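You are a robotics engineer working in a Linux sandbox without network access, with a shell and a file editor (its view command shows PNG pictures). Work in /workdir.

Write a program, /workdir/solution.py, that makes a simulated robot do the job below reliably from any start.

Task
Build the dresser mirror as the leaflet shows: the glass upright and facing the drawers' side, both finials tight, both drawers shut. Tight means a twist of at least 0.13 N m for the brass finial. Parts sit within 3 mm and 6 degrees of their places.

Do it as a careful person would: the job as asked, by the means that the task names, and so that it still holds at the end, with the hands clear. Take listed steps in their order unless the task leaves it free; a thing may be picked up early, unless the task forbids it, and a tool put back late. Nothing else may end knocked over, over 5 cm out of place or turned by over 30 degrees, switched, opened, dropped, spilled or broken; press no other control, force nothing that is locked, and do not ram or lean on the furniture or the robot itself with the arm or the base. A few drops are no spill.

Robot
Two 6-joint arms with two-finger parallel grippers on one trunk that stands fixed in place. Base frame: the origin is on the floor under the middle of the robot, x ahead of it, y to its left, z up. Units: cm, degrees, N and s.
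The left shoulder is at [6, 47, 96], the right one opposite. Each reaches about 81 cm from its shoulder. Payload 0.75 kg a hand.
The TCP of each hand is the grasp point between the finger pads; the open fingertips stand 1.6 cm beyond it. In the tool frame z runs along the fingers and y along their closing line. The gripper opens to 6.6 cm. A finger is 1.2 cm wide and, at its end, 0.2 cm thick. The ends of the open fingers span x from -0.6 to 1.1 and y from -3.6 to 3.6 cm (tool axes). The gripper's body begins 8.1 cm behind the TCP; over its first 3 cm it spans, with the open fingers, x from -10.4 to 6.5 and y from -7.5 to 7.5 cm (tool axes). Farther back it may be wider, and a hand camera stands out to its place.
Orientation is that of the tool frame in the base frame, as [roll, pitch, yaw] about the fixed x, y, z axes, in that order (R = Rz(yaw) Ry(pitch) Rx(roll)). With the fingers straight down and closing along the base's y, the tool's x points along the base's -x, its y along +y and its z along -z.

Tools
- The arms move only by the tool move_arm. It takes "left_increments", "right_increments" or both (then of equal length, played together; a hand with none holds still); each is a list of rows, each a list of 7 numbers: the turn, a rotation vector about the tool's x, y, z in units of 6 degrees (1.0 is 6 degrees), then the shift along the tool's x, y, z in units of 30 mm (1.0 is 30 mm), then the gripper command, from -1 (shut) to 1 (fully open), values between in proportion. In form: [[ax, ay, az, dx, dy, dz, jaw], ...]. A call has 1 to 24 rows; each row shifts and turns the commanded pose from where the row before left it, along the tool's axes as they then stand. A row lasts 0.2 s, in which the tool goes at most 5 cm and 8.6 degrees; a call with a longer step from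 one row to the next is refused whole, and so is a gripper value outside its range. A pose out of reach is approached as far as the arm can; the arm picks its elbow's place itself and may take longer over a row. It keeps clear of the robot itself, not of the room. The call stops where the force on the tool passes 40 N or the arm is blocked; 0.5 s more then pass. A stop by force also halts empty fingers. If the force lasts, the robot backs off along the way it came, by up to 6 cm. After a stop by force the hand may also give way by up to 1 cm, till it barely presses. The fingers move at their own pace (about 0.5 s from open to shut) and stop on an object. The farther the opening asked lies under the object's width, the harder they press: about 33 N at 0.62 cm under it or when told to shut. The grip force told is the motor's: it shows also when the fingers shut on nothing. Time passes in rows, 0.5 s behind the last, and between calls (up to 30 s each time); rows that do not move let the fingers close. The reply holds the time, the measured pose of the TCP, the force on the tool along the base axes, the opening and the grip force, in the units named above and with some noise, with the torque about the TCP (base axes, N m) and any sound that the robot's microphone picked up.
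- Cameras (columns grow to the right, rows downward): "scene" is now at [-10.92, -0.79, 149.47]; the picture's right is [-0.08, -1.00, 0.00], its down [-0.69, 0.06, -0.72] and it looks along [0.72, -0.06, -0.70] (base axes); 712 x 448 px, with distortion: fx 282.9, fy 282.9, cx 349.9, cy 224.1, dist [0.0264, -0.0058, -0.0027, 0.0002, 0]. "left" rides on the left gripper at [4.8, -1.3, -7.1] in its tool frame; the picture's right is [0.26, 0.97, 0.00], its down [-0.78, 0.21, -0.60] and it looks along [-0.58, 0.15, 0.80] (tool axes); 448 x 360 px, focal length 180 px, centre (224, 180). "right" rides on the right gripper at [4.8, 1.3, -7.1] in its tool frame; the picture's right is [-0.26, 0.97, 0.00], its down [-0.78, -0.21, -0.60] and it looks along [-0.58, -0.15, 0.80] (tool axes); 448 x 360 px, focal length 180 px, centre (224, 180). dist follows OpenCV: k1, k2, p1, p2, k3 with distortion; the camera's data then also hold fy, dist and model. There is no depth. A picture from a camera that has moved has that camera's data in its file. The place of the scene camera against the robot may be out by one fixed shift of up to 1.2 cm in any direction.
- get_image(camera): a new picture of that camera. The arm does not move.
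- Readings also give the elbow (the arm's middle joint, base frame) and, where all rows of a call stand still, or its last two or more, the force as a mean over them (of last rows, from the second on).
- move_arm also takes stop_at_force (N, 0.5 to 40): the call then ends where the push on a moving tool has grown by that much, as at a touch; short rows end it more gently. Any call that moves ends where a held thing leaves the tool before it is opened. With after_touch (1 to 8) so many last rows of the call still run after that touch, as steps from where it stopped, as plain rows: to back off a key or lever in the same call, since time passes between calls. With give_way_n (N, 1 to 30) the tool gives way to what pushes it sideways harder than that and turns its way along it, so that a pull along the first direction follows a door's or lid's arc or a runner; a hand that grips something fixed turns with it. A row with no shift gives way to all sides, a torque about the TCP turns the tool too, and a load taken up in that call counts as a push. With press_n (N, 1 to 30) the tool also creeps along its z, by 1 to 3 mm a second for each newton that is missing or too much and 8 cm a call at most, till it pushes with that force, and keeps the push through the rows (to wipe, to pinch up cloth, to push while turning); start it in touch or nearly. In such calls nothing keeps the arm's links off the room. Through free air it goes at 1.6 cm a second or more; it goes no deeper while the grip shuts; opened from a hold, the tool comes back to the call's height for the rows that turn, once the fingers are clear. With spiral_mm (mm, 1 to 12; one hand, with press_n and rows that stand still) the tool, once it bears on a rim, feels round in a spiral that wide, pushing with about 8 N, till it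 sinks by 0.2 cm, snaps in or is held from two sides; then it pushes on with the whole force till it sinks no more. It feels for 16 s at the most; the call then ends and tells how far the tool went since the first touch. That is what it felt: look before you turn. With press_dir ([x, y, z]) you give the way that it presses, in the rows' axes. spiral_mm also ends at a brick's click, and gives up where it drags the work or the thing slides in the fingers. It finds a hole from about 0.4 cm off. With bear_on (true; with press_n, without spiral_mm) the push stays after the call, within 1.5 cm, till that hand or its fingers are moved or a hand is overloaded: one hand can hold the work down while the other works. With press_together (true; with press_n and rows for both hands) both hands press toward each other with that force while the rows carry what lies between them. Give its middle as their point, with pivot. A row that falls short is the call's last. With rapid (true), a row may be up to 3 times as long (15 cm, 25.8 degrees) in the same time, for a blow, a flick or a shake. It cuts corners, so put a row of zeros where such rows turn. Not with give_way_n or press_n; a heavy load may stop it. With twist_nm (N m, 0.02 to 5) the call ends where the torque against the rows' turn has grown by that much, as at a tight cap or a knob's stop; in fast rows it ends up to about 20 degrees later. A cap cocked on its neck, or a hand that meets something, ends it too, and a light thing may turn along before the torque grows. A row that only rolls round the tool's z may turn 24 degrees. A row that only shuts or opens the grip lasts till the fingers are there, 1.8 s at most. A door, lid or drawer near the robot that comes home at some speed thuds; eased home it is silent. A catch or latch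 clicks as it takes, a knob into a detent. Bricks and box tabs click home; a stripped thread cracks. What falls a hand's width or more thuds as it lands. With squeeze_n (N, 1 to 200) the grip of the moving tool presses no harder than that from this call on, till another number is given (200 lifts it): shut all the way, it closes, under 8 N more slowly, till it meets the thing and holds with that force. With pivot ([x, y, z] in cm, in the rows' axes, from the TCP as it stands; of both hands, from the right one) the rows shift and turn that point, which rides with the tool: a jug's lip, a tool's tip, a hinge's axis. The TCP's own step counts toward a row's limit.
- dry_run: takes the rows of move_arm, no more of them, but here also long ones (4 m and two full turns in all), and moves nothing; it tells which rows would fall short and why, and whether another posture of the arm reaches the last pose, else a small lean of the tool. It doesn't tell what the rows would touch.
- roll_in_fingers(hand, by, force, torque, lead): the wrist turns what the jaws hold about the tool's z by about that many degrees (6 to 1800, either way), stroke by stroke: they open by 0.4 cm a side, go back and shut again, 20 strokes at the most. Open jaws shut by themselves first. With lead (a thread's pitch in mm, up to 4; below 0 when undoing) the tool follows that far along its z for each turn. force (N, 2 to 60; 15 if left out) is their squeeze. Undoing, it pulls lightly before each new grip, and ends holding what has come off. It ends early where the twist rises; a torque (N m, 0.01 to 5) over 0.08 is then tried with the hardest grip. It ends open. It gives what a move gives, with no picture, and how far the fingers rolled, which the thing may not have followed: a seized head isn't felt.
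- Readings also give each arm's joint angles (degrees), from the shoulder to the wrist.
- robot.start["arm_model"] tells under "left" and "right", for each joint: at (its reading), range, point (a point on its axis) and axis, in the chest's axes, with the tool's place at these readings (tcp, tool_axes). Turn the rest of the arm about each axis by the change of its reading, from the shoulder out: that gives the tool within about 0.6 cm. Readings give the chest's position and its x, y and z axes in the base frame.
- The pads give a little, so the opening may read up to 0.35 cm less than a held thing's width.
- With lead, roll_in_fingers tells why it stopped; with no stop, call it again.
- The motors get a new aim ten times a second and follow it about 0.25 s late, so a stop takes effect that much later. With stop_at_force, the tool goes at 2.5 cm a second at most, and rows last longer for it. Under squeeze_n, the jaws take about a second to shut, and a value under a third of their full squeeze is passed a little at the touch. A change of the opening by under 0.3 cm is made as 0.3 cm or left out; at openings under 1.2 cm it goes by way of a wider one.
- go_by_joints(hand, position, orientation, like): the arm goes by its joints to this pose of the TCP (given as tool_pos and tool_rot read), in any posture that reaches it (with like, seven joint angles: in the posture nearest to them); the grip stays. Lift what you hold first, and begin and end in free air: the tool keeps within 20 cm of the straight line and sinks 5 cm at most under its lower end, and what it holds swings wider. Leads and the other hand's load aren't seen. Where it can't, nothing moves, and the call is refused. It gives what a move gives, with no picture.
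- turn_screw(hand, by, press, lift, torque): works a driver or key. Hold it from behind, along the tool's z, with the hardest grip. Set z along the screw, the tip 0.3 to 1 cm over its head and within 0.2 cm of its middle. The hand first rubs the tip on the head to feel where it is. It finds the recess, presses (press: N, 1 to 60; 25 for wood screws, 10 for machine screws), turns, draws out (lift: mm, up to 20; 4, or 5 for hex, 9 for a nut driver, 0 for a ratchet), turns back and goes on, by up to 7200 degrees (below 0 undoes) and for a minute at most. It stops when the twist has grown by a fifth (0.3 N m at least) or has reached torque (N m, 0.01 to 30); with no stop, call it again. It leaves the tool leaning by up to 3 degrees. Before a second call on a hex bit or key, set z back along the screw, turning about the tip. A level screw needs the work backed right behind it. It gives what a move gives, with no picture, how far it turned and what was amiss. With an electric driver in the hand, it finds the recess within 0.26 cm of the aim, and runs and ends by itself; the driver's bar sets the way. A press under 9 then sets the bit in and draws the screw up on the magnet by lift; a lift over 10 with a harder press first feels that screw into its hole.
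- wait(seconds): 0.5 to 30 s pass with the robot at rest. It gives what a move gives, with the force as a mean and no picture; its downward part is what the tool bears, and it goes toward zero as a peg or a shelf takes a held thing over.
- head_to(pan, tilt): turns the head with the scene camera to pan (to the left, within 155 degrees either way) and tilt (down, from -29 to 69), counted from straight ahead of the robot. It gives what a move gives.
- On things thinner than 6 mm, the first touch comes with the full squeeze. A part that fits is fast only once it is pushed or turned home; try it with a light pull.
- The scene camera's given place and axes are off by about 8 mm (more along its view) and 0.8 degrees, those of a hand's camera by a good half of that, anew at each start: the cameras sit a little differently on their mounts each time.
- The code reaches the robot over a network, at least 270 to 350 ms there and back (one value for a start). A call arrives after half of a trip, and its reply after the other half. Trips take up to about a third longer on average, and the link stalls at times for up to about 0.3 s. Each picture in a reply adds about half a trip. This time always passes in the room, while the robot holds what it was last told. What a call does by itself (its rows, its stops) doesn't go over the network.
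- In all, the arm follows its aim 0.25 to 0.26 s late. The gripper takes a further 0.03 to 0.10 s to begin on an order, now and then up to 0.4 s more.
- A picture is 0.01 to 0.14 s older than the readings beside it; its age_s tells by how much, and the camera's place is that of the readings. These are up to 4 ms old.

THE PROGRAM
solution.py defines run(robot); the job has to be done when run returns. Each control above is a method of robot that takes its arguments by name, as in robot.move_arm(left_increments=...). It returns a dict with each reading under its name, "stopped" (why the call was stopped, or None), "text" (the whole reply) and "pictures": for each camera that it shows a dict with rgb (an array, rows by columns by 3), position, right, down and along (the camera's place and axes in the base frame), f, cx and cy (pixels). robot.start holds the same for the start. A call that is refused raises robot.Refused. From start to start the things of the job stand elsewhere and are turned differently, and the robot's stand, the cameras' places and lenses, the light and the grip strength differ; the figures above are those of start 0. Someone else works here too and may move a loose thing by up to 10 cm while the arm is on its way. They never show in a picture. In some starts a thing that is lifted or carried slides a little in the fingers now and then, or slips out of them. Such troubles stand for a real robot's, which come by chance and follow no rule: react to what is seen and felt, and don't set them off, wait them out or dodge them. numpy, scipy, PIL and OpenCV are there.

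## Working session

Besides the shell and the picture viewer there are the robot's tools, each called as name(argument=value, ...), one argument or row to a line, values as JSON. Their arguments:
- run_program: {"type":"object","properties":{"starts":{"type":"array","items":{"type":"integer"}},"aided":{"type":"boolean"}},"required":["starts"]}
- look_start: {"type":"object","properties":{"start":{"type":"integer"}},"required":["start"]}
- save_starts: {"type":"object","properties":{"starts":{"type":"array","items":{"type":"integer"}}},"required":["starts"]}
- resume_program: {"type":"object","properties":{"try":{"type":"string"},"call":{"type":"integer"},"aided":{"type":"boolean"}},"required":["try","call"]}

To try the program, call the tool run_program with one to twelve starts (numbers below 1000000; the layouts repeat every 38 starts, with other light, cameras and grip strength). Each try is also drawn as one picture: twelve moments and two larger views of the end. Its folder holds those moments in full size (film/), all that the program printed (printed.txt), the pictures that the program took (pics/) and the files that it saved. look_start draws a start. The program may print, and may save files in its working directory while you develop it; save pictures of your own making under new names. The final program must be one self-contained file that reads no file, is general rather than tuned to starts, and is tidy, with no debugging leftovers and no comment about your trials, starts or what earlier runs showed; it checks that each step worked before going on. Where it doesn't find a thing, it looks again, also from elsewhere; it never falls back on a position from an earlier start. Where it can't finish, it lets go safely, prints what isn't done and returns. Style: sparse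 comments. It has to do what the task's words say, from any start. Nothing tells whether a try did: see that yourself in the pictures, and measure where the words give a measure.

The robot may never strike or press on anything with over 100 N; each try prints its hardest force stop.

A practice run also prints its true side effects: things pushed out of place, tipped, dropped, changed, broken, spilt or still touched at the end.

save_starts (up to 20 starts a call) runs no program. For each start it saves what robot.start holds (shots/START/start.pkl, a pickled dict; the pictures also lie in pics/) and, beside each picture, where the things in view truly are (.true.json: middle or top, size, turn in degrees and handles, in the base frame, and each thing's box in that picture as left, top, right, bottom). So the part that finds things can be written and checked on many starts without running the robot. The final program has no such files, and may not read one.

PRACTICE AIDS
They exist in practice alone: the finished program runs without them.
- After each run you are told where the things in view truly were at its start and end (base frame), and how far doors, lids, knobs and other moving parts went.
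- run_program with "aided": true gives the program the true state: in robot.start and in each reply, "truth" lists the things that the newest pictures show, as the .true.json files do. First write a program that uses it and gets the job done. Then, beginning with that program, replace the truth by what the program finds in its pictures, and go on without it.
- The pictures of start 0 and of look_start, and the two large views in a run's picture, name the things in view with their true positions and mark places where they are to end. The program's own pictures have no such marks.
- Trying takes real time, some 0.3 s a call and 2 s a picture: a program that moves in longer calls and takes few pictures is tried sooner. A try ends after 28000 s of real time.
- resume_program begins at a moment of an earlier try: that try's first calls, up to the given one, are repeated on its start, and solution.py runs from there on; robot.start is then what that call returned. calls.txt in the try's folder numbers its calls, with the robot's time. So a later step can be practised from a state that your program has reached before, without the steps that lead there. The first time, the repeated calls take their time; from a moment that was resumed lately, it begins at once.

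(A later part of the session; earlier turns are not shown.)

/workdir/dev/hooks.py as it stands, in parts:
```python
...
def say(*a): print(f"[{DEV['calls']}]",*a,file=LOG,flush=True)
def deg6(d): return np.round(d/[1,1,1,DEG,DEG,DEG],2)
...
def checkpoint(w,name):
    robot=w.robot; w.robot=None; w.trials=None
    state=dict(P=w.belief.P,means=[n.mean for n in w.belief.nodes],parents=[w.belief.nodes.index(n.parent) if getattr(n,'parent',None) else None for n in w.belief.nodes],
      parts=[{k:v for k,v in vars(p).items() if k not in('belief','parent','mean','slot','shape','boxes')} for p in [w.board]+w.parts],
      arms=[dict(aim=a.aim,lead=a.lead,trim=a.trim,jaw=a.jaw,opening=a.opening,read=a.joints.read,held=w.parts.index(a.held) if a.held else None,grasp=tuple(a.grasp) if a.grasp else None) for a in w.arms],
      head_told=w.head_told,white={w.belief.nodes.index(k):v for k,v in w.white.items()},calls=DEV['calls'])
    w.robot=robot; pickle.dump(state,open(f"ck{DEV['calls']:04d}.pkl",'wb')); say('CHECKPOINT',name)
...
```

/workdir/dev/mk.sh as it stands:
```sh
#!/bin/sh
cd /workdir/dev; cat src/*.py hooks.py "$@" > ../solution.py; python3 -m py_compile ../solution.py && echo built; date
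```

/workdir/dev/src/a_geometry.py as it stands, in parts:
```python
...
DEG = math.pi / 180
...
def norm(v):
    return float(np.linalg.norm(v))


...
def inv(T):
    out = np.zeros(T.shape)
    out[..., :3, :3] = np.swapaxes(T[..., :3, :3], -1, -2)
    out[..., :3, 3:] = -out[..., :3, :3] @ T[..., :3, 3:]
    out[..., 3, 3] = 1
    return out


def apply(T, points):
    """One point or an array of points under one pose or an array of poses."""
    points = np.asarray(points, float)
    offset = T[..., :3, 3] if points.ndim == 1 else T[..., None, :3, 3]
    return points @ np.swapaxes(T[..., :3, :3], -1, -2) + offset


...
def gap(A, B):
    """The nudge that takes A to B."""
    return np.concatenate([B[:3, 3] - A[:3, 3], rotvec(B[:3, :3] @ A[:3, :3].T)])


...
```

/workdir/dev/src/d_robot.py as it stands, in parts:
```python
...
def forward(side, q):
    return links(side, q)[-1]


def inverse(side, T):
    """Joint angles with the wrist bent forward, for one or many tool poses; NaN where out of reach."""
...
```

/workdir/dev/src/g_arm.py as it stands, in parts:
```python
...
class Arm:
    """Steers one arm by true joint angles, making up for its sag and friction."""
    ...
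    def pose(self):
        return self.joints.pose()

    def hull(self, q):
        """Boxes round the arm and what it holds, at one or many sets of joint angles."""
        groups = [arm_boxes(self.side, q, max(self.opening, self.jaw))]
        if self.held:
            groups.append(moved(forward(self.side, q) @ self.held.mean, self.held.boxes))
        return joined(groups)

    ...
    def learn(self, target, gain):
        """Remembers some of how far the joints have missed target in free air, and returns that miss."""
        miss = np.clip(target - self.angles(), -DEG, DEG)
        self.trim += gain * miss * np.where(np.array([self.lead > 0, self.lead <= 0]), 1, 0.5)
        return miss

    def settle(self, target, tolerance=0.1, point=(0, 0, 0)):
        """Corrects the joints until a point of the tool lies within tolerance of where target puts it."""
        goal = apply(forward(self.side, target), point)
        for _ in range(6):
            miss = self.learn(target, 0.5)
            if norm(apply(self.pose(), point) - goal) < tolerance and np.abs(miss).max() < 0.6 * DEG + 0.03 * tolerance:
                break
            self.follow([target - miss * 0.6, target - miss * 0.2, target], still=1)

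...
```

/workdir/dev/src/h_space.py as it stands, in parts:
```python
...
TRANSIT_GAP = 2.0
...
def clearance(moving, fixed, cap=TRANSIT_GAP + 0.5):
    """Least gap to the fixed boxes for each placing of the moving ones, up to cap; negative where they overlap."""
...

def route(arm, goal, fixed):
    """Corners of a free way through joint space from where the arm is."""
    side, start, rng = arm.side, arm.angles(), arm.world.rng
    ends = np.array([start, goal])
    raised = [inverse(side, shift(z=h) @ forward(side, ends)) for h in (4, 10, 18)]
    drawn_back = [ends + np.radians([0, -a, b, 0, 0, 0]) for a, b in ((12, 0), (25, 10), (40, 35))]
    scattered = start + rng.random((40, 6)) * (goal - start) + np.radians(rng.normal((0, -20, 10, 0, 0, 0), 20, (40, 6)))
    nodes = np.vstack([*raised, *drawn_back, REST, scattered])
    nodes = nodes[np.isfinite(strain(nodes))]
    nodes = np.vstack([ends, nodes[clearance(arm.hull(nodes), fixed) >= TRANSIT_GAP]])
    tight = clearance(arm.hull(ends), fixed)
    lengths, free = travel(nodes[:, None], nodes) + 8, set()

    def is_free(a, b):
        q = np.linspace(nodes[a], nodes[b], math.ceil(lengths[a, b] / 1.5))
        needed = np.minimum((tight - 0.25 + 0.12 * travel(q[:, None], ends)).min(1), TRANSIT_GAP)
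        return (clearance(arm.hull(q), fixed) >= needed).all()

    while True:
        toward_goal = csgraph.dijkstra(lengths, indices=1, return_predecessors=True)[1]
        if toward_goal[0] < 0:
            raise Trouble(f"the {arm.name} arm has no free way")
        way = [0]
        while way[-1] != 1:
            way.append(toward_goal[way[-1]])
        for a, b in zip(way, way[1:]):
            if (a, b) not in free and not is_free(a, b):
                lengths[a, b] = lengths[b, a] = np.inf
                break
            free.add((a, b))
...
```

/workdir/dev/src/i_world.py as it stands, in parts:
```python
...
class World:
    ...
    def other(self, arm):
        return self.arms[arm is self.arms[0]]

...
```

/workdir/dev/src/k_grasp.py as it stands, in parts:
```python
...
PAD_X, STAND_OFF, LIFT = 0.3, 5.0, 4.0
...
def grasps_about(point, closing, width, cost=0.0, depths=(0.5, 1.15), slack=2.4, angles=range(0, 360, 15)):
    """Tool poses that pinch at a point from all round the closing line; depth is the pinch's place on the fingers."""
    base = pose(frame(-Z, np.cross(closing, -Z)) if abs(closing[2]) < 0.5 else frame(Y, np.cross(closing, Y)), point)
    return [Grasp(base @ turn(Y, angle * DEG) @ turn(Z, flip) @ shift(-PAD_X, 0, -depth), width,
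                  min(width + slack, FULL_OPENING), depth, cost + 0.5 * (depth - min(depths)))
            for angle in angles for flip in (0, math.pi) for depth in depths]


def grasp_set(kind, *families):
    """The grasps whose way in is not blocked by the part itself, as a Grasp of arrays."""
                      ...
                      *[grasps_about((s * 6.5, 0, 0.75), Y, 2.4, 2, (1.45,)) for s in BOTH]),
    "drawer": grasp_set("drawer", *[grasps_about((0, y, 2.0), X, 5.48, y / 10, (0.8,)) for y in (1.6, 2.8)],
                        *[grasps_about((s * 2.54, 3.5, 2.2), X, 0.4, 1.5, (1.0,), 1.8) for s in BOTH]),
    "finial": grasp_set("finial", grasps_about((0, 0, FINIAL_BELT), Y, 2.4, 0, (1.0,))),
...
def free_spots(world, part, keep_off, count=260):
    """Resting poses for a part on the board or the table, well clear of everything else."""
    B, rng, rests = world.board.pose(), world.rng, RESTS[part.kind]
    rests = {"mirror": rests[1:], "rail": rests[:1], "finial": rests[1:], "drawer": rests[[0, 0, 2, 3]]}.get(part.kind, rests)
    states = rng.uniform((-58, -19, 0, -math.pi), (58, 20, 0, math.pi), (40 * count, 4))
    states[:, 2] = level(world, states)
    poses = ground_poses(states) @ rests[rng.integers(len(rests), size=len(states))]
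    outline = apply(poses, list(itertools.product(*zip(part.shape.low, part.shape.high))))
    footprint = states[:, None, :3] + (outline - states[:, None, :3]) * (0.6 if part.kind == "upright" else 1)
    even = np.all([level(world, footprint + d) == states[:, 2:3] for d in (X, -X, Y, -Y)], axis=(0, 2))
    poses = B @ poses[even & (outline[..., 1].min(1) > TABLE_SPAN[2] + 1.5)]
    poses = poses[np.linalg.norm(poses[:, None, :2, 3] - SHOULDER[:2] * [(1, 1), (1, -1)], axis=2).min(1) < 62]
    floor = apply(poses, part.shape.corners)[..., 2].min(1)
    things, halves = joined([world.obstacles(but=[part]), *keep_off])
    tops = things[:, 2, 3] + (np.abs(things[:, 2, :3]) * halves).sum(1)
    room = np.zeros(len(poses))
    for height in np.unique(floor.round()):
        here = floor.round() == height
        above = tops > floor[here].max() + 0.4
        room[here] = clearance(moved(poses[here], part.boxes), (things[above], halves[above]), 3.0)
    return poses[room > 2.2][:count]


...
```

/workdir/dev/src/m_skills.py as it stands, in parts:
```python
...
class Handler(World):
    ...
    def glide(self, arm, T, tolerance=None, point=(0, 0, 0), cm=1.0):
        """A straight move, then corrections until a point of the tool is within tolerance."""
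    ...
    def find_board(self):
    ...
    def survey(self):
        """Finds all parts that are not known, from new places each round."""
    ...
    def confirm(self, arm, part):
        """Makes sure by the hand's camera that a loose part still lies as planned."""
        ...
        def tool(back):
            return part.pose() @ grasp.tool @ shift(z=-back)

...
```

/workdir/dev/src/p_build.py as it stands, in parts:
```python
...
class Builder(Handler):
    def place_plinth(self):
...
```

```bash
cd /workdir; cat dev/src/m_skills.py dev/src/n_plinth.py dev/src/p_build.py dev/hooks.py dev/ex6.py dev/off.py dev/sheet.py dev/lib.py
```

```text
# ---------------------------------------------------------------- looking, taking and laying down

class Handler(World):
    def go(self, arm, q):
        stopped = arm.follow(arm.paced(route(arm, q, self.obstacles(arm))), still=1)
        if stopped:
            raise Trouble(f"the {arm.name} arm was stopped: {stopped}")
        arm.learn(q, 0.5)

    def go_to_pose(self, arm, T):
        q = inverse(arm.side, T)
        if np.isnan(q).any():
            raise Trouble(f"the {arm.name} arm cannot reach that far")
        self.go(arm, q)

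    def withdraw(self, arm):
        if travel(arm.angles(), REST) > 6:
            self.go(arm, REST)

    def glide(self, arm, T, tolerance=None, point=(0, 0, 0), cm=1.0):
        """A straight move, then corrections until a point of the tool is within tolerance."""
        path = arm.line(T, cm)
        stopped = arm.follow(path, still=1)
        if stopped:
            raise Trouble(f"the {arm.name} arm was stopped: {stopped}")
        if tolerance:
            arm.settle(path[-1], tolerance, point)

    def look(self, arm=None):
        """Takes a picture in and marks the parts that it does not bear out."""
        picture = self.shoot(arm)
        picture.support = self.absorb(picture)
        for part, support in picture.support.items():
            if support.amount > 20 and not 0.42 < support.share < 0.65:
                part.doubted = support.share < 0.5
        return picture

    def watch(self, arm, points, distance, slope=65, unlike=()):
        """Brings an empty hand's camera to bear on the points."""
        arm.jaw = FULL_OPENING
        self.go(arm, viewpoint(arm, points, distance, self.obstacles(arm), slope, unlike))

    def nearest_arm(self, point):
        return self.arms[int(point[1] < 0)]

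    def find_board(self):
        for arm in self.arms:
            self.fit(self.shoot(arm), list(arm.fingers.values()))
            self.withdraw(arm)
        for pan, tilt in ((0, 46), (20, 46), (-20, 46), (0, 35), (0, 58)):
            self.call("head_to", pan=pan, tilt=tilt)
            if find_board(self, self.shoot()):
                return
        raise Trouble("the project board is not in sight")

    def survey(self):
        """Finds all parts that are not known, from new places each round."""
        for spots in (((-17, -1), (19, -1)), ((-22, 9), (24, -9)), ((-3, 0), (30, 8)), ((-35, -5), (42, -5))):
            missing = [p for p in self.parts if not p.known]
            if not missing:
                return
            for arm, (x, y) in zip(self.arms, spots):
                points = apply(self.board.pose(), [(x + a, y + b, 2) for a in (-8, 8) for b in (-6, 6)])
                self.watch(arm, points, 27, 75)
            pictures = [self.look(arm) for arm in (None, *self.arms)]
            for part in missing:
                find(self, part, pictures)

    def confirm(self, arm, part):
        """Makes sure by the hand's camera that a loose part still lies as planned."""
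        before, middle = part.pose(), part.middle()
        picture = self.look(arm)
        support = picture.support.get(part)
        if support is None or support.share < 0.62:
            find(self, part, [picture], middle)
        if not part.known or norm(part.middle() - middle) > 1.5 or norm(gap(before, part.pose())[3:]) > 20 * DEG:
            raise Trouble(f"the {part.kind} is not where it was")

    def take(self, arm, part, grasp, stand_off=STAND_OFF):
        def tool(back):
            return part.pose() @ grasp.tool @ shift(z=-back)

        self.withdraw(self.other(arm))
        arm.jaw = grasp.opening
        self.go_to_pose(arm, tool(stand_off))
        self.confirm(arm, part)
        self.glide(arm, tool(2.0), 0.25)
        self.confirm(arm, part)
        tip = (PAD_X, 0, grasp.depth)
        self.glide(arm, tool(1.2), 0.12, tip, 0.5)
        self.glide(arm, tool(0), 0.15, tip, 0.5)
        arm.set_jaw(0)
        if not -0.6 < arm.opening - grasp.width < 0.3 or arm.opening < 0.1:
            self.let_go(arm, grasp.opening)
            part.doubted = True
            raise Trouble(f"the fingers missed the {part.kind}")
        # The pads square the part up and centre it between them.
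        actual, closing = inv(part.pose()) @ arm.pose(), grasp.tool[:3, 1]
        pinch = apply(actual, tip)
        pinch -= closing * ((pinch - apply(grasp.tool, tip)) @ closing)
        at_pinch = pose(rot(np.cross(actual[:3, 1], closing)) @ actual[:3, :3], pinch)
        part.reset(arm.joints, shift(*tip) @ inv(at_pinch), spread6((0.15, 0.06, 0.15), (1.5, 2.5, 1.2)), at_pinch)
        arm.held, arm.grasp = part, grasp

    def lift(self, arm, height=LIFT):
        self.glide(arm, shift(z=height) @ arm.pose())
        self.check_hold(arm)

    def check_hold(self, arm, viewer=None):
        """Looks where the held part is, allowing that it may have slid in the fingers."""
        part, picture = arm.held, self.shoot(viewer or arm)
        pinch, saved = inv(part.mean) @ shift(PAD_X, 0, arm.grasp.depth), self.belief.save()
        for cm, degrees in ((0.03, 0.25), (0.25, 3), (0.7, 10)):
            self.belief.restore(saved)
            part.loosen(spread6((cm, cm / 5, cm), (degrees / 3, degrees, degrees / 3)), pinch)
            support = self.absorb(picture).get(part)
            if support is None or support.share > 0.7:
                return
        if arm.opening < arm.grasp.width - 0.7:
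            raise Trouble(f"the {part.kind} has slipped from the fingers")

    def let_go(self, arm, opening, back=STAND_OFF):
        arm.held = None
        arm.set_jaw(opening)
        self.glide(arm, arm.pose() @ shift(z=-back))

    def come_to_rest(self, part, doubt=FLAT):
        """Takes the part to lie flat below where it is."""
        T, rests = inv(self.board.pose()) @ part.pose(), RESTS[part.kind]
        rest = rests[(rests[:, 2, :3] @ T[2, :3]).argmax()]
        middle, R = apply(T, part.centre), T[:3, :3] @ rest[:3, :3].T
        height = 0 if part is self.plinth else level(self, middle)
        T = ground_poses(np.array([*middle[:2], height, math.atan2(R[1, 0] - R[0, 1], R[0, 0] + R[1, 1])])) @ rest
        part.reset(self.board, T, doubt, inv(T) @ shift(*apply(T, part.centre)))

    def lay_down(self, arm, T):
        part = arm.held
        self.go_to_pose(arm, shift(z=LIFT) @ T @ inv(part.mean))
        self.check_hold(arm)
        self.glide(arm, shift(z=0.6) @ T @ inv(part.mean), 0.15)
        self.glide(arm, shift(z=-0.08) @ T @ inv(part.mean), cm=0.2)
        self.come_to_rest(part)
        self.let_go(arm, arm.grasp.opening)
        self.look(arm)

    def bring(self, part, ways, extra_cost=None, keep_off=None):
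        """Picks a part up, with a change of grasp if need be; returns the arm and the way that it can go."""
        for _ in range(4):
            arm, g, T, target = plan_carry(self, part, ways, extra_cost, keep_off)
            part.mean = inv(self.board.pose()) @ T
            if part.kind in ("finial", "rail"):
                part.reset(self.board, part.mean, FLAT, inv(part.mean) @ shift(*apply(part.mean, part.centre)))
            self.take(arm, part, nth(GRASPS[part.kind], g))
            self.lift(arm)
            if isinstance(target, int):
                return arm, target
            self.lay_down(arm, target)
            if keep_off:
                return None
        raise Trouble(f"the {part.kind} cannot be taken the right way")


# ---------------------------------------------------------------- sliding the plinth within reach of both arms

def plinth_state(world):
    T = inv(world.board.pose()) @ world.plinth.pose()
    return np.array([T[0, 3], T[1, 3], 0, heading(T[:3, 0])])


def plinth_hull(world, states):
    """The plinth's box at these states, raised so that the board does not count as in its way."""
    return moved(world.board.pose() @ ground_poses(states), boxes([-11.2, 11.2, -5.2, 5.2, 0.4, PLINTH_TOP]))


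def fixtures_and_their_parts(world):
    """Boxes that the plinth has to go round."""
    stay = [p for p in world.known() if p.kind in ("mirror", "upright") and not p.fitted]
    poses, halves = world.board.hull()
    return joined([(poses[1:], halves[1:])] + [p.hull() for p in stay])


def awkwardness(world, states):
    """Grows with the reach to the uprights' tops, and as the drawers' side turns away or leaves the board."""
    poses = ground_poses(states)
    tops = apply(world.board.pose() @ poses, [(-MORTISE_X, MORTISE_Y, 0), (MORTISE_X, MORTISE_Y, 0)])
    reach = np.linalg.norm(tops[..., :2] - SHOULDER[:2] * [(1, 1), (1, -1)], axis=-1).max(-1)
    overhang = -16 - apply(poses, [(-11.2, -5.2, 0), (11.2, -5.2, 0)])[..., 1].min(-1)
    return np.maximum(reach, 51.5) + (wrap(states[..., 3]) / (12 * DEG)) ** 2 + 0.3 * np.maximum(overhang + 0.5, 0) ** 2


def work_spot(world):
    states = np.array([(x, y, 0, a * DEG) for x in np.arange(-15, 25, 0.5) for y in np.arange(-13, 0, 0.5)
                       for a in range(-12, 13, 4)])
    room = clearance(plinth_hull(world, states), fixtures_and_their_parts(world))
    states = states[room > 1.3]
    return states[(awkwardness(world, states) + 0.01 * states[:, 1] - 0.1 * room[room > 1.3]).argmin()]


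def plan_slide(world, goal):
    """A way of the plinth's states to goal, the loose parts that lie in it, and an arm and grasp for its first stretch."""
    start, hard, rng = plinth_state(world), fixtures_and_their_parts(world), world.rng
    loose = [p for p in world.parts if p.known and p.kind in ("rail", "drawer", "finial")]
    tight, options = clearance(plinth_hull(world, start), hard), []
    turning = wrap(goal[3] - start[3])
    for n in range(300):
        end = np.array([*goal[:3], start[3] + turning - 2 * math.pi * np.sign(turning) * (n % 2) * (abs(turning) > 2)])
        vias = start + np.sort(rng.random((2, 4)), axis=0) * (end - start) + rng.normal(0, (2.5, 2.5, 0, 0), (2, 4))
        corners = [start, *vias[:min(n // 2, 1 + (n > 100))], end]
        steps = [norm((b - a) * (1, 1, 0, 12)) for a, b in zip(corners, corners[1:])]
        way = np.vstack([np.linspace(a, b, math.ceil(d), endpoint=False)
                         for a, b, d in zip(corners, corners[1:], steps)] + [end])
        hull = plinth_hull(world, way)
        if clearance(hull, hard, 1.2).min() >= min(tight - 0.1, 1.1) and np.abs(way[:, 1]).max() < 13.5:
            hit = [p for p in loose if clearance(hull, p.hull(), 1.5).min() < 1.3]
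            options.append((sum(steps) + 2 * len(steps) + 25 * len(hit), way, hit))
    grasps, fixed, plans = GRASPS["plinth"], world.obstacles(but=[world.plinth] + loose), []
    for cost, way, hit in sorted(options, key=lambda o: o[0])[:12]:
        poses = world.board.pose() @ ground_poses(way)
        tools = poses[:, None] @ grasps.tool
        q = np.array([inverse(arm.side, tools) for arm in world.arms])
        costs = strain(q) + np.array([strain(inverse(arm.side, tools @ shift(z=-3))) for arm in world.arms])
        costs[:, 1:][np.abs(np.diff(q, axis=1)).max(-1) > 1] = np.inf
        for a, arm in enumerate(world.arms):
            ok = np.isfinite(costs[a])
            if ok.any():
                room = clearance(arm_boxes(arm.side, q[a][ok], np.broadcast_to(grasps.opening, ok.shape)[ok]), fixed, 1)
                costs[a][ok] += np.where(room > 0.7, 0, np.inf)
        stretches, first = [], 0
        while first < len(way) - 1:
            worst = np.maximum.accumulate(costs[:, first:], axis=1)
            count = np.isfinite(worst).sum(1)
            if count.max() < 2:
                break
            merit = count - 3 * np.where(np.isfinite(worst), worst, 0).max(1) - 3 * (grasps.cost + world.plinth.failures)
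            a, g = np.unravel_index(np.where(count >= count.max() - 3 * (first + count.max() < len(way)), merit, -1e9).argmax(), merit.shape)
            stretches.append((world.arms[a], g, poses[first:first + max(count[a, g], 2)]))
            first += len(stretches[-1][2]) - 1
        else:
            plans.append((cost + 15 * len(stretches), way, hit, stretches))
    if not plans:
        raise Trouble("the plinth cannot be slid within reach")
    return min(plans, key=lambda p: p[0])[1:]


# ---------------------------------------------------------------- the job

SEATS = {
    "upright": [shift(s * MORTISE_X, MORTISE_Y, PLINTH_TOP) @ turn(Z, (s > 0) * math.pi) for s in (1, -1)],
    "mirror": [shift(0, MORTISE_Y, PLINTH_TOP + GROOVE_END + 0.26 - PIN_Z)],
    "rail": [shift(0, MORTISE_Y, PLINTH_TOP + UPRIGHT_LENGTH)],
    "finial": [shift(s * MORTISE_X, MORTISE_Y, PLINTH_TOP + UPRIGHT_LENGTH + RAIL_BASE) for s in (1, -1)],
    "drawer": [shift(s * DRAWER_X, PLINTH_FRONT, DRAWER_Z) for s in (1, -1)],
}
# Offsets from the seat, from where a part is lined up to where it is let go.
APPROACHES = {"upright": [(0, 0, 5), (0, 0, 0)], "mirror": [(0, 0, 9.8), (0, 0, 5), (0, 0, 0)],
              "rail": [(0, 0, 4.2), (0, 0, 0)], "finial": [(0, 0, 3.5), (0, 0, 0.5)],
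              "drawer": [(0, -10.5, 1.5), (0, -6.5, 0), (0, -3.4, 0)]}


def ways_to(part, plinth, seats):
    return np.array([plinth @ shifts(APPROACHES[part.kind]) @ T for seat in seats for T in alike(part, seat)])


class Builder(Handler):
    def place_plinth(self):
        plinth = self.plinth
        for _ in range(8):
            goal = work_spot(self)
            if awkwardness(self, plinth_state(self)) < awkwardness(self, goal) + 0.8:
                return
            way, hit, stretches = plan_slide(self, goal)
            say('slide', plinth_state(self), goal, [p.kind for p in hit], [(a.name, g, len(p)) for a, g, p in stretches])
            final = self.board.pose() @ ground_poses(goal)
            poses, halves = plinth_hull(self, way)
            keep_off = [(poses[:, 0], np.tile(halves + 1, (len(way), 1))), moved(final, boxes([-15, 15, -25, 8, 0, 5]))]
            for part in hit:
                self.bring(part, ways_to(part, final, SEATS[part.kind]), keep_off=keep_off)
                checkpoint(self, 'parked')
            if not hit:
                self.slide(*stretches[0])
                checkpoint(self, 'slid')
        raise Trouble("the plinth does not come within reach")

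    def slide(self, arm, g, poses):
        plinth = self.plinth
        self.take(arm, plinth, nth(GRASPS["plinth"], g), 3.0)
        say('held', arm.opening, arm.squeeze, arm.force)
        self.look(arm)
        path = inverse(arm.side, shift(z=0.1) @ poses @ inv(poses[0]) @ arm.pose())
        for piece in np.array_split(path, 3):
            stopped = arm.follow(arm.paced(np.vstack([arm.angles(), piece]), 1.0, 4.0), still=1)
            say('slid', stopped, arm.opening, arm.squeeze, arm.force, deg6(gap(arm.pose(), forward(arm.side, piece[-1]))))
            self.check_hold(arm)
            say('in hand', deg6(gap(arm.pose() @ inv(arm.grasp.tool), plinth.pose())))
        self.come_to_rest(plinth)
        self.let_go(arm, arm.grasp.opening, 3.0)
        self.look(arm)
        self.look()


# ---- dev only
import pickle, time, traceback, os
np.set_printoptions(precision=2,suppress=True,linewidth=200)
LOG=open('log.txt','w'); DEV=dict(calls=0,pics=0,truth=None,t0=time.process_time())
def say(*a): print(f"[{DEV['calls']}]",*a,file=LOG,flush=True)
def deg6(d): return np.round(d/[1,1,1,DEG,DEG,DEG],2)
def truth_items(tr):
    out=[]; by=[t for t in tr if 'board' in t['name']]; byaw=by[0]['yaw']*DEG
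    for t in tr:
        n=t['name'].split()[-1]; c=np.array(t['centre'],float); B=pose(rot(Z*t['yaw']*DEG),[c[0],c[1],74.9])
        if n in('plinth','rail','mirror','board'): out.append((n,B))
        if n=='drawer' and t['tilt']==0: out.append((n,B@shift(0,-3.25,0)))
        if n=='upright': out.append((n,pose(frame(rot(Z*byaw)@-X,Z),c)@shift(z=-8.45)))
    return out
_call=World.call
def call(self,name,**a):
    r=_call(self,name,**a); DEV['calls']+=1; DEV['reply']=r
    if 'truth' in r and name=='get_image': DEV['truth']=r['truth']
    opts={k:v for k,v in a.items() if 'increments' not in k}
    if name!='get_image' and (r.get('stopped') or opts or 'sound' in r['text'] or 'hear' in r['text']):
        t=' '.join(l for l in r['text'].split('\n') if not l.startswith(('left_','right_','chest','head','clock')))
        say(name,opts,'->',r.get('stopped'),'|',t[:400])
    return r
World.call=call
def overlay(w,pic,tag=''):
    im=cv2.resize((255*(pic.rgb[...,::-1]/255.)**.7).astype(np.uint8),None,fx=2,fy=2,interpolation=cv2.INTER_CUBIC)
    frames,items=w.placed(); C=pic.camera.pose()
    for k,f in enumerate(frames):
        if isinstance(f,Part):
            o=Outline(pic,C,items,k)
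            if len(o.points):
                for u,v in pic.project(C,apply(f.pose(),o.points))[::2]: cv2.circle(im,(int(2*u+1),int(2*v+1)),0,(0,255,0),-1)
    cv2.putText(im,f"{DEV['calls']} {tag}",(5,20),0,.7,(0,255,255),2)
    cv2.imwrite(f"o{DEV['calls']:04d}.jpg",im,[1,85])
def versus_truth(w,parts):
    out=''
    if DEV['truth']:
        for p in parts:
            cs=[t for t in DEV['truth'] if t['name'].split()[-1]==p.kind]
            if cs and p.known:
                m=p.middle(); t=min(cs,key=lambda t:norm(m-t['centre'])); out+=f" {p.kind[:3]} err{np.round(m-t['centre'],1)} t{t['tilt']}"
    return out
_absorb=World.absorb
def absorb(self,pic):
    before={p:p.pose() for p in self.known()}; r=_absorb(self,pic)
    who=[a.name for a in self.arms if a.camera is pic.camera] or ['head']
    say('look',who[0],' '.join(f"{p.kind[:3]}:{s.share:.2f}/{s.amount:.0f}" for p,s in r.items()),versus_truth(self,[a.held for a in self.arms if a.held]+[self.plinth]))
    overlay(self,pic,who[0]); return r
World.absorb=absorb
_find=find
def find(w,part,pictures,near=None):
    t=time.process_time(); r=_find(w,part,pictures,near)
    say('find',part.kind,r,[(round(t[0]),round(float(t[1]),2)) for t in w.trials[:3]],part.middle(),versus_truth(w,[part]),'%.1fs'%(time.process_time()-t)); return r
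def checkpoint(w,name):
    robot=w.robot; w.robot=None; w.trials=None
    state=dict(P=w.belief.P,means=[n.mean for n in w.belief.nodes],parents=[w.belief.nodes.index(n.parent) if getattr(n,'parent',None) else None for n in w.belief.nodes],
      parts=[{k:v for k,v in vars(p).items() if k not in('belief','parent','mean','slot','shape','boxes')} for p in [w.board]+w.parts],
      arms=[dict(aim=a.aim,lead=a.lead,trim=a.trim,jaw=a.jaw,opening=a.opening,read=a.joints.read,held=w.parts.index(a.held) if a.held else None,grasp=tuple(a.grasp) if a.grasp else None) for a in w.arms],
      head_told=w.head_told,white={w.belief.nodes.index(k):v for k,v in w.white.items()},calls=DEV['calls'])
    w.robot=robot; pickle.dump(state,open(f"ck{DEV['calls']:04d}.pkl",'wb')); say('CHECKPOINT',name)
def restore(cls,robot,state):
    class Dummy: start=None
    keep=Arm.take_reading; Arm.take_reading=lambda s,r:None; w=cls(robot); Arm.take_reading=keep
    w.belief.P=state['P']
    for n,m,p in zip(w.belief.nodes,state['means'],state['parents']):
        n.mean=m
        if isinstance(n,Frame): n.parent=None if p is None else w.belief.nodes[p]
    for p,d in zip([w.board]+w.parts,state['parts']): vars(p).update(d)
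    for a,d in zip(w.arms,state['arms']):
        a.aim,a.lead,a.trim,a.jaw,a.opening,a.joints.read=d['aim'],d['lead'],d['trim'],d['jaw'],d['opening'],d['read']
        a.held=None if d['held'] is None else w.parts[d['held']]; a.grasp=Grasp(*d['grasp']) if d['grasp'] else None
    w.head_told=state['head_told']; w.white={w.belief.nodes[k]:v for k,v in state['white'].items()}; DEV['calls']=state['calls']
    return w
def run(robot):
    w=Builder(robot)
    try:
        w.find_board(); w.survey(); checkpoint(w,'surveyed')
        arm=w.arms[0]
        for k in range(14):
            d=[0,0,0,0,.02,.02,.02,.1,.1,.1,.3,.3,.3,0][k]; T0=forward(1,arm.joints.read)
            w.call('move_arm',left_increments=[[0,0,0,0,0,-d/3,1]]+[[0,0,0,0,0,0,1]]*2); arm.aim=inverse(1,forward(1,arm.aim)@shift(z=-d))
            say('noise',d,deg6(gap(np.eye(4),inv(T0)@forward(1,arm.joints.read))))
        w.place_plinth()
    except Exception:
        say(traceback.format_exc()); print(traceback.format_exc()[-300:])
    say('cpu',time.process_time()-DEV['t0'])
from lib import *
def boot(g):
    load(g); exec(open('/workdir/dev/hooks.py').read().replace("LOG=open('log.txt','w')","LOG=sys.stdout"),g)
    class Rb: start=None
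    g['world_at']=lambda run,n: g['restore'](g['Builder'],Rb(),pickle.load(open(f'/workdir/runs/{run}/ck{n:04d}.pkl','rb')))
import sys,glob,cv2
from lib import *
# sheet.py run_dir cols scale [first [last]] | list
d=sys.argv[1]; cols=int(sys.argv[2]); sc=float(sys.argv[3]); fs=sorted(glob.glob(f'/workdir/runs/{d}/o*.jpg'))
num=lambda f:int(f[-8:-4])
a=sys.argv[4:]
if len(a)==1 and ',' in a[0]: fs=[f for f in fs if str(num(f)) in a[0].split(',')]
elif a: fs=[f for f in fs if num(f)>=int(a[0]) and (len(a)<2 or num(f)<=int(a[1]))]
ims=[]
for f in fs[:24]:
    im=cv2.imread(f)
    if im.shape[1]>1000:
        lab=im[:28,:200].copy(); im=cv2.resize(im[230:710,380:977],(896,720)); im[:28,:200]=lab
    ims.append(cv2.resize(im,None,fx=sc,fy=sc,interpolation=cv2.INTER_AREA))
tile(ims,cols); print([num(f) for f in fs])
import sys,glob,pickle,json,time,os
import numpy as np
np.set_printoptions(precision=2,suppress=True,linewidth=200)
def load(g,upto='z'):
    for f in sorted(glob.glob('/workdir/dev/src/*.py')):
        if os.path.basename(f)[0]<=upto: exec(compile(open(f).read(),f,'exec'),g)
def tile(ims,cols,out='/tmp/m.png'):
    import cv2
    H=max(i.shape[0] for i in ims); W=max(i.shape[1] for i in ims)
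    ims=[cv2.copyMakeBorder(i,0,H-i.shape[0],0,W-i.shape[1],0) for i in ims]
    while len(ims)%cols: ims.append(np.zeros_like(ims[0]))
    cv2.imwrite(out,np.vstack([np.hstack(ims[i:i+cols]) for i in range(0,len(ims),cols)]))
def alltruth(s):
    out={}
    for c in ('scene','left','right'):
        for t in json.load(open(f'/workdir/shots/{s}/pics/000_{c}.true.json'))['things']: out[t['name'],tuple(t['centre'])]=t
    return list(out.values())
```

View /workdir/start0/pics/000_scene.png

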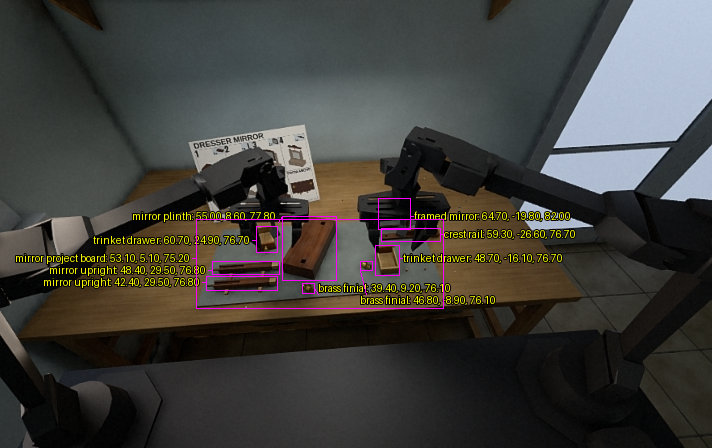

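```bash
cd /workdir/dev; python3 - <<'E'
import re
def sub(f,a,b):
    s=open(f).read(); assert s.count(a)==1,(f,a,s.count(a)); open(f,'w').write(s.replace(a,b))
sub('src/k_grasp.py','''    rests = {"mirror": rests[1:], "rail": rests[:1], "finial": rests[1:], "drawer": rests[[0, 0, 2, 3]]}.get(part.kind, rests)
''','''    rests = rests[{"mirror": [1, 2], "rail": [0], "finial": [1], "drawer": [0], "upright": [0, 1, 2, 3]}[part.kind]]
''')
sub('src/k_grasp.py','''grasp_set("drawer", *[grasps_about((0, y, 2.0), X, 5.48, y / 10, (0.8,)) for y in (1.6, 2.8)],
                        *[grasps_about((s * 2.54, 3.5, 2.2), X, 0.4, 1.5, (1.0,), 1.8) for s in BOTH]),''',
'''grasp_set("drawer", *[grasps_about((s * 2.54, y, 2.1), X, 0.4, y / 3, (1.0,), 1.8)
                                    for s in BOTH for y in (2.0, 2.6, 3.4)],
                        grasps_about((0, 2.8, 2.0), X, 5.48, 4, (0.8,))),''')
sub('src/h_space.py','''def route(arm, goal, fixed):
    """Corners of a free way through joint space from where the arm is."""''','''def route(arm, goal, fixed, room=TRANSIT_GAP):
    """Corners of a free way through joint space from where the arm is; a narrow one if there is no other."""''')
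sub('src/h_space.py',"nodes[clearance(arm.hull(nodes), fixed) >= TRANSIT_GAP]])","nodes[clearance(arm.hull(nodes), fixed) >= room]])")
sub('src/h_space.py',"ends)).min(1), TRANSIT_GAP)","ends)).min(1), room)")
sub('src/h_space.py','''        if toward_goal[0] < 0:
            raise''','''        if toward_goal[0] < 0 and room > 0.7:
            return route(arm, goal, fixed, 0.65 * room)
        if toward_goal[0] < 0:
            raise''')
sub('src/g_arm.py','''    def settle(self, target, tolerance=0.1, point=(0, 0, 0)):
        """Corrects the joints until a point of the tool lies within tolerance of where target puts it."""
        goal = apply(forward(self.side, target), point)
        for _ in range(6):
            miss = self.learn(target, 0.5)
            if norm(apply(self.pose(), point) - goal) < tolerance and np.abs(miss).max() < 0.6 * DEG + 0.03 * tolerance:
                break
''','''    def settle(self, target, tolerance, point=(0, 0, 0), tries=4):
        """Corrects the joints until a point of the tool lies within tolerance (one, or one for each tool axis)."""
        to_goal = inv(forward(self.side, target))
        for _ in range(tries):
            miss = self.learn(target, 0.5)
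            if norm((apply(to_goal @ self.pose(), point) - point) / tolerance) < 1 and np.abs(miss).max() < DEG:
                break
''')
sub('src/m_skills.py','''        if tolerance:
            arm.settle''','''        if tolerance is not None:
            arm.settle''')
sub('src/m_skills.py','''        self.glide(arm, tool(2.0), 0.25)
        self.confirm(arm, part)
        tip = (PAD_X, 0, grasp.depth)
        self.glide(arm, tool(1.2), 0.12, tip, 0.5)
        self.glide(arm, tool(0), 0.15, tip, 0.5)
''','''        tip, slack = (PAD_X, 0, grasp.depth), grasp.opening - grasp.width
        self.glide(arm, tool(stand_off / 2), 0.4, tip)
        self.confirm(arm, part)
        arm.settle(inverse(arm.side, tool(stand_off / 2)), np.array([0.22, slack / 8, 0.3]), tip)
        self.glide(arm, tool(0), np.array([0.28, slack / 4, 0.28]), tip, 0.6)
''')
sub('hooks.py',"cv2.circle(im,(int(2*u+1),int(2*v+1)),0,(0,255,0),-1)","im[max(int(2*v+.5),0):int(2*v+2.5),max(int(2*u+.5),0):int(2*u+2.5)]=(0,255,0)")
open('hooks.py','a').write('''_follow=Arm.follow
def follow(self,path,still=0,**o):
    r=_follow(self,path,still,**o); G=forward(self.side,np.asarray(path)[-1])
    say('  mv',self.name[0],len(path),'at',np.round(self.pose()[:3,3],1),'miss',deg6(gap(G,self.pose())),'F',self.force,'w',self.opening); return r
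Arm.follow=follow
_set_jaw=Arm.set_jaw
def set_jaw(self,o,**k):
    r=_set_jaw(self,o,**k); say('  jaw',self.name[0],round(float(o),2),'->',self.opening,self.squeeze,'F',self.force); return r
Arm.set_jaw=set_jaw
''')
E
cat > ex6.py <<'E'
def run(robot):
    w=Builder(robot)
    try:
        w.find_board(); w.survey(); checkpoint(w,'surveyed')
        w.place_plinth(); checkpoint(w,'placed')
    except Exception:
        say(traceback.format_exc()); print(traceback.format_exc()[-300:])
    say('cpu',time.process_time()-DEV['t0'])
E
./mk.sh ex6.py; ls ../runs
```

```text
built
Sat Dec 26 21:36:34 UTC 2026
002_start1
004_start33
005_start23
006_start2
006_start23
006_start5
006_start6
007_start2
007_start5
007_start6
008_start1
008_start11
008_start2
008_start4
008_start6
008_start8
009_start0
009_start1
009_start13
009_start26
010_start2
010_start5
```

run_program(
  starts=[1,0,13,26],
  aided=true,
)

```text
start 1: the program ran to its end; ended at 111 s after 53 calls; force stops 0; side effects: none; picture: runs/011_start1/film.png
truly, at the start (base frame, cm): mirror plinth middle [52.0, 0.0, 77.8], turned -90.0 degrees; mirror upright middle [36.5, 24.5, 76.8], turned -56.0 degrees; trinket drawer middle [53.8, 20.7, 76.7], turned 23.0 degrees; mirror upright middle [42.5, 24.5, 76.8], turned -56.0 degrees; trinket drawer middle [37.1, -10.8, 76.7], turned -154.0 degrees; framed mirror middle [58.5, -25.0, 82.0], turned -90.0 degrees; crest rail middle [46.6, -33.6, 76.7], turned -79.0 degrees; brass finial middle [34.4, -25.9, 76.1], turned -110.0 degrees; brass finial middle [35.9, -31.4, 76.1], turned 179.0 degrees; mirror project board middle [47.0, 0.0, 75.2], turned -90.0 degrees
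truly, at the end (base frame, cm): mirror plinth middle [38.8, 0.1, 77.8], turned -94.0 degrees; mirror upright middle [36.5, 24.5, 76.8], turned -140.0 degrees; trinket drawer middle [53.8, 20.7, 76.7], turned 23.0 degrees; mirror upright middle [42.5, 24.5, 76.8], turned -140.0 degrees; trinket drawer middle [57.1, -56.2, 75.8], turned 72.0 degrees; framed mirror middle [58.5, -25.0, 82.0], turned -90.0 degrees; crest rail middle [46.6, -33.6, 76.7], turned -79.0 degrees; brass finial middle [34.6, -26.0, 76.1], turned -32.0 degrees; brass finial middle [35.9, -31.1, 76.1], turned 91.0 degrees; mirror project board middle [47.0, 0.0, 75.2], turned -90.0 degrees

start 0: the program ran to its end; ended at 19 s after 11 calls; force stops 0; side effects: none; picture: runs/011_start0/film.png
truly, at the start (base frame, cm): mirror plinth middle [55.0, 8.6, 77.8], turned 160.0 degrees; mirror upright middle [42.4, 29.5, 76.8], turned -64.0 degrees; trinket drawer middle [60.7, 24.9, 76.7], turned -80.0 degrees; mirror upright middle [48.4, 29.5, 76.8], turned -64.0 degrees; trinket drawer middle [48.7, -16.1, 76.7], turned 92.0 degrees; framed mirror middle [64.7, -19.8, 82.0], turned -90.0 degrees; crest rail middle [59.3, -26.6, 76.7], turned 91.0 degrees; brass finial middle [39.4, 9.2, 76.1], turned 47.0 degrees; brass finial middle [46.8, -8.9, 76.1], turned -115.0 degrees; mirror project board middle [53.1, 5.1, 75.2], turned -90.0 degrees
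truly, at the end (base frame, cm): mirror plinth middle [55.0, 8.6, 77.8], turned 160.0 degrees; mirror upright middle [42.4, 29.5, 76.8], turned -64.0 degrees; trinket drawer middle [60.7, 24.9, 76.7], turned -80.0 degrees; mirror upright middle [48.4, 29.5, 76.8], turned -64.0 degrees; trinket drawer middle [48.7, -16.1, 76.7], turned 92.0 degrees; framed mirror middle [64.7, -19.8, 82.0], turned -90.0 degrees; crest rail middle [59.3, -26.6, 76.7], turned 91.0 degrees; brass finial middle [39.4, 9.2, 76.1], turned 47.0 degrees; brass finial middle [46.8, -8.9, 76.1], turned -115.0 degrees; mirror project board middle [53.1, 5.1, 75.2], turned -90.0 degrees; mirror leaflet middle [88.0, 28.8, 87.3], turned -75.0 degrees
plan_carry(self, part, ways, extra_cost, keep_off)
                        ~~~~~~~~~~^^^^^^^^^^^^^^^^^^^^^^^^^^^^^^^^^^^^^^^^
  File "solution.py", line 1423, in plan_carry
    raise Trouble(f"no grasp brings the {part.kind} to its place")
<run_path>.Trouble: no grasp brings the finial to its place

start 13: the program ran to its end; ended at 65 s after 27 calls; force stops 0; side effects: mr plinth is still touched; picture: runs/011_start13/film.png
truly, at the start (base frame, cm): mirror plinth middle [57.0, -5.0, 77.8], turned -90.0 degrees; mirror upright middle [41.5, 19.5, 76.8], turned -55.0 degrees; trinket drawer middle [63.7, 21.6, 76.7], turned 117.0 degrees; mirror upright middle [47.5, 19.5, 76.8], turned -55.0 degrees; trinket drawer middle [41.2, -20.6, 76.7], turned -108.0 degrees; framed mirror middle [63.5, -30.0, 82.0], turned -90.0 degrees; crest rail middle [54.5, -30.0, 76.7], turned -90.0 degrees; brass finial middle [40.4, -33.5, 76.1], turned -106.0 degrees; brass finial middle [36.9, -38.5, 76.1], turned -147.0 degrees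; mirror project board middle [52.0, -5.0, 75.2], turned -90.0 degrees
truly, at the end (base frame, cm): mirror plinth middle [55.2, -5.2, 77.8], turned -97.0 degrees; mirror upright middle [41.5, 19.5, 76.8], turned -66.0 degrees; trinket drawer middle [63.7, 21.6, 76.7], turned 117.0 degrees; mirror upright middle [47.5, 19.5, 76.8], turned -66.0 degrees; trinket drawer middle [41.2, -20.6, 76.7], turned -108.0 degrees; framed mirror middle [63.5, -30.0, 82.0], turned -90.0 degrees; crest rail middle [54.5, -30.0, 76.7], turned -90.0 degrees; brass finial middle [40.6, -33.6, 76.1], turned -31.0 degrees; brass finial middle [37.0, -38.7, 76.1], turned -63.0 degrees; mirror project board middle [52.0, -5.0, 75.2], turned -90.0 degrees
0])
    ~~~~~~~~~~^^^^^^^^^^^^^^^
  File "solution.py", line 1722, in slide
    self.check_hold(arm)
    ~~~~~~~~~~~~~~~^^^^^
  File "solution.py", line 1549, in check_hold
    raise Trouble(f"the {part.kind} has slipped from the fingers")
<run_path>.Trouble: the plinth has slipped from the fingers

start 26: the program ran to its end; ended at 65 s after 28 calls; force stops 0; side effects: none; picture: runs/011_start26/film.png
truly, at the start (base frame, cm): mirror plinth middle [56.5, 14.8, 77.8], turned 88.0 degrees; mirror upright middle [42.0, 31.5, 76.8], turned -53.0 degrees; trinket drawer middle [63.9, 30.9, 76.7], turned -90.0 degrees; mirror upright middle [48.0, 31.4, 76.8], turned -53.0 degrees; trinket drawer middle [39.6, -13.7, 76.7], turned 87.0 degrees; framed mirror middle [63.6, -18.1, 82.0], turned -90.0 degrees; crest rail middle [54.6, -18.1, 76.7], turned -90.0 degrees; brass finial middle [43.1, -4.6, 76.1], turned -128.0 degrees; brass finial middle [36.7, -2.4, 76.1], turned -59.0 degrees; mirror project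 board middle [52.3, 6.9, 75.2], turned -90.0 degrees
truly, at the end (base frame, cm): mirror plinth middle [56.5, 14.8, 77.8], turned 88.0 degrees; mirror upright middle [42.0, 31.5, 76.8], turned -46.0 degrees; trinket drawer middle [63.9, 30.9, 76.7], turned -90.0 degrees; mirror upright middle [48.0, 31.4, 76.8], turned -46.0 degrees; trinket drawer middle [46.8, -38.7, 75.8], turned -38.0 degrees; framed mirror middle [63.6, -18.1, 82.0], turned -90.0 degrees; crest rail middle [54.6, -18.1, 76.7], turned -90.0 degrees; brass finial middle [43.2, -4.8, 76.1], turned -51.0 degrees; brass finial middle [36.9, -2.4, 76.1], turned 12.0 degrees
plan_carry(self, part, ways, extra_cost, keep_off)
                        ~~~~~~~~~~^^^^^^^^^^^^^^^^^^^^^^^^^^^^^^^^^^^^^^^^
  File "solution.py", line 1423, in plan_carry
    raise Trouble(f"no grasp brings the {part.kind} to its place")
<run_path>.Trouble: no grasp brings the finial to its place
```

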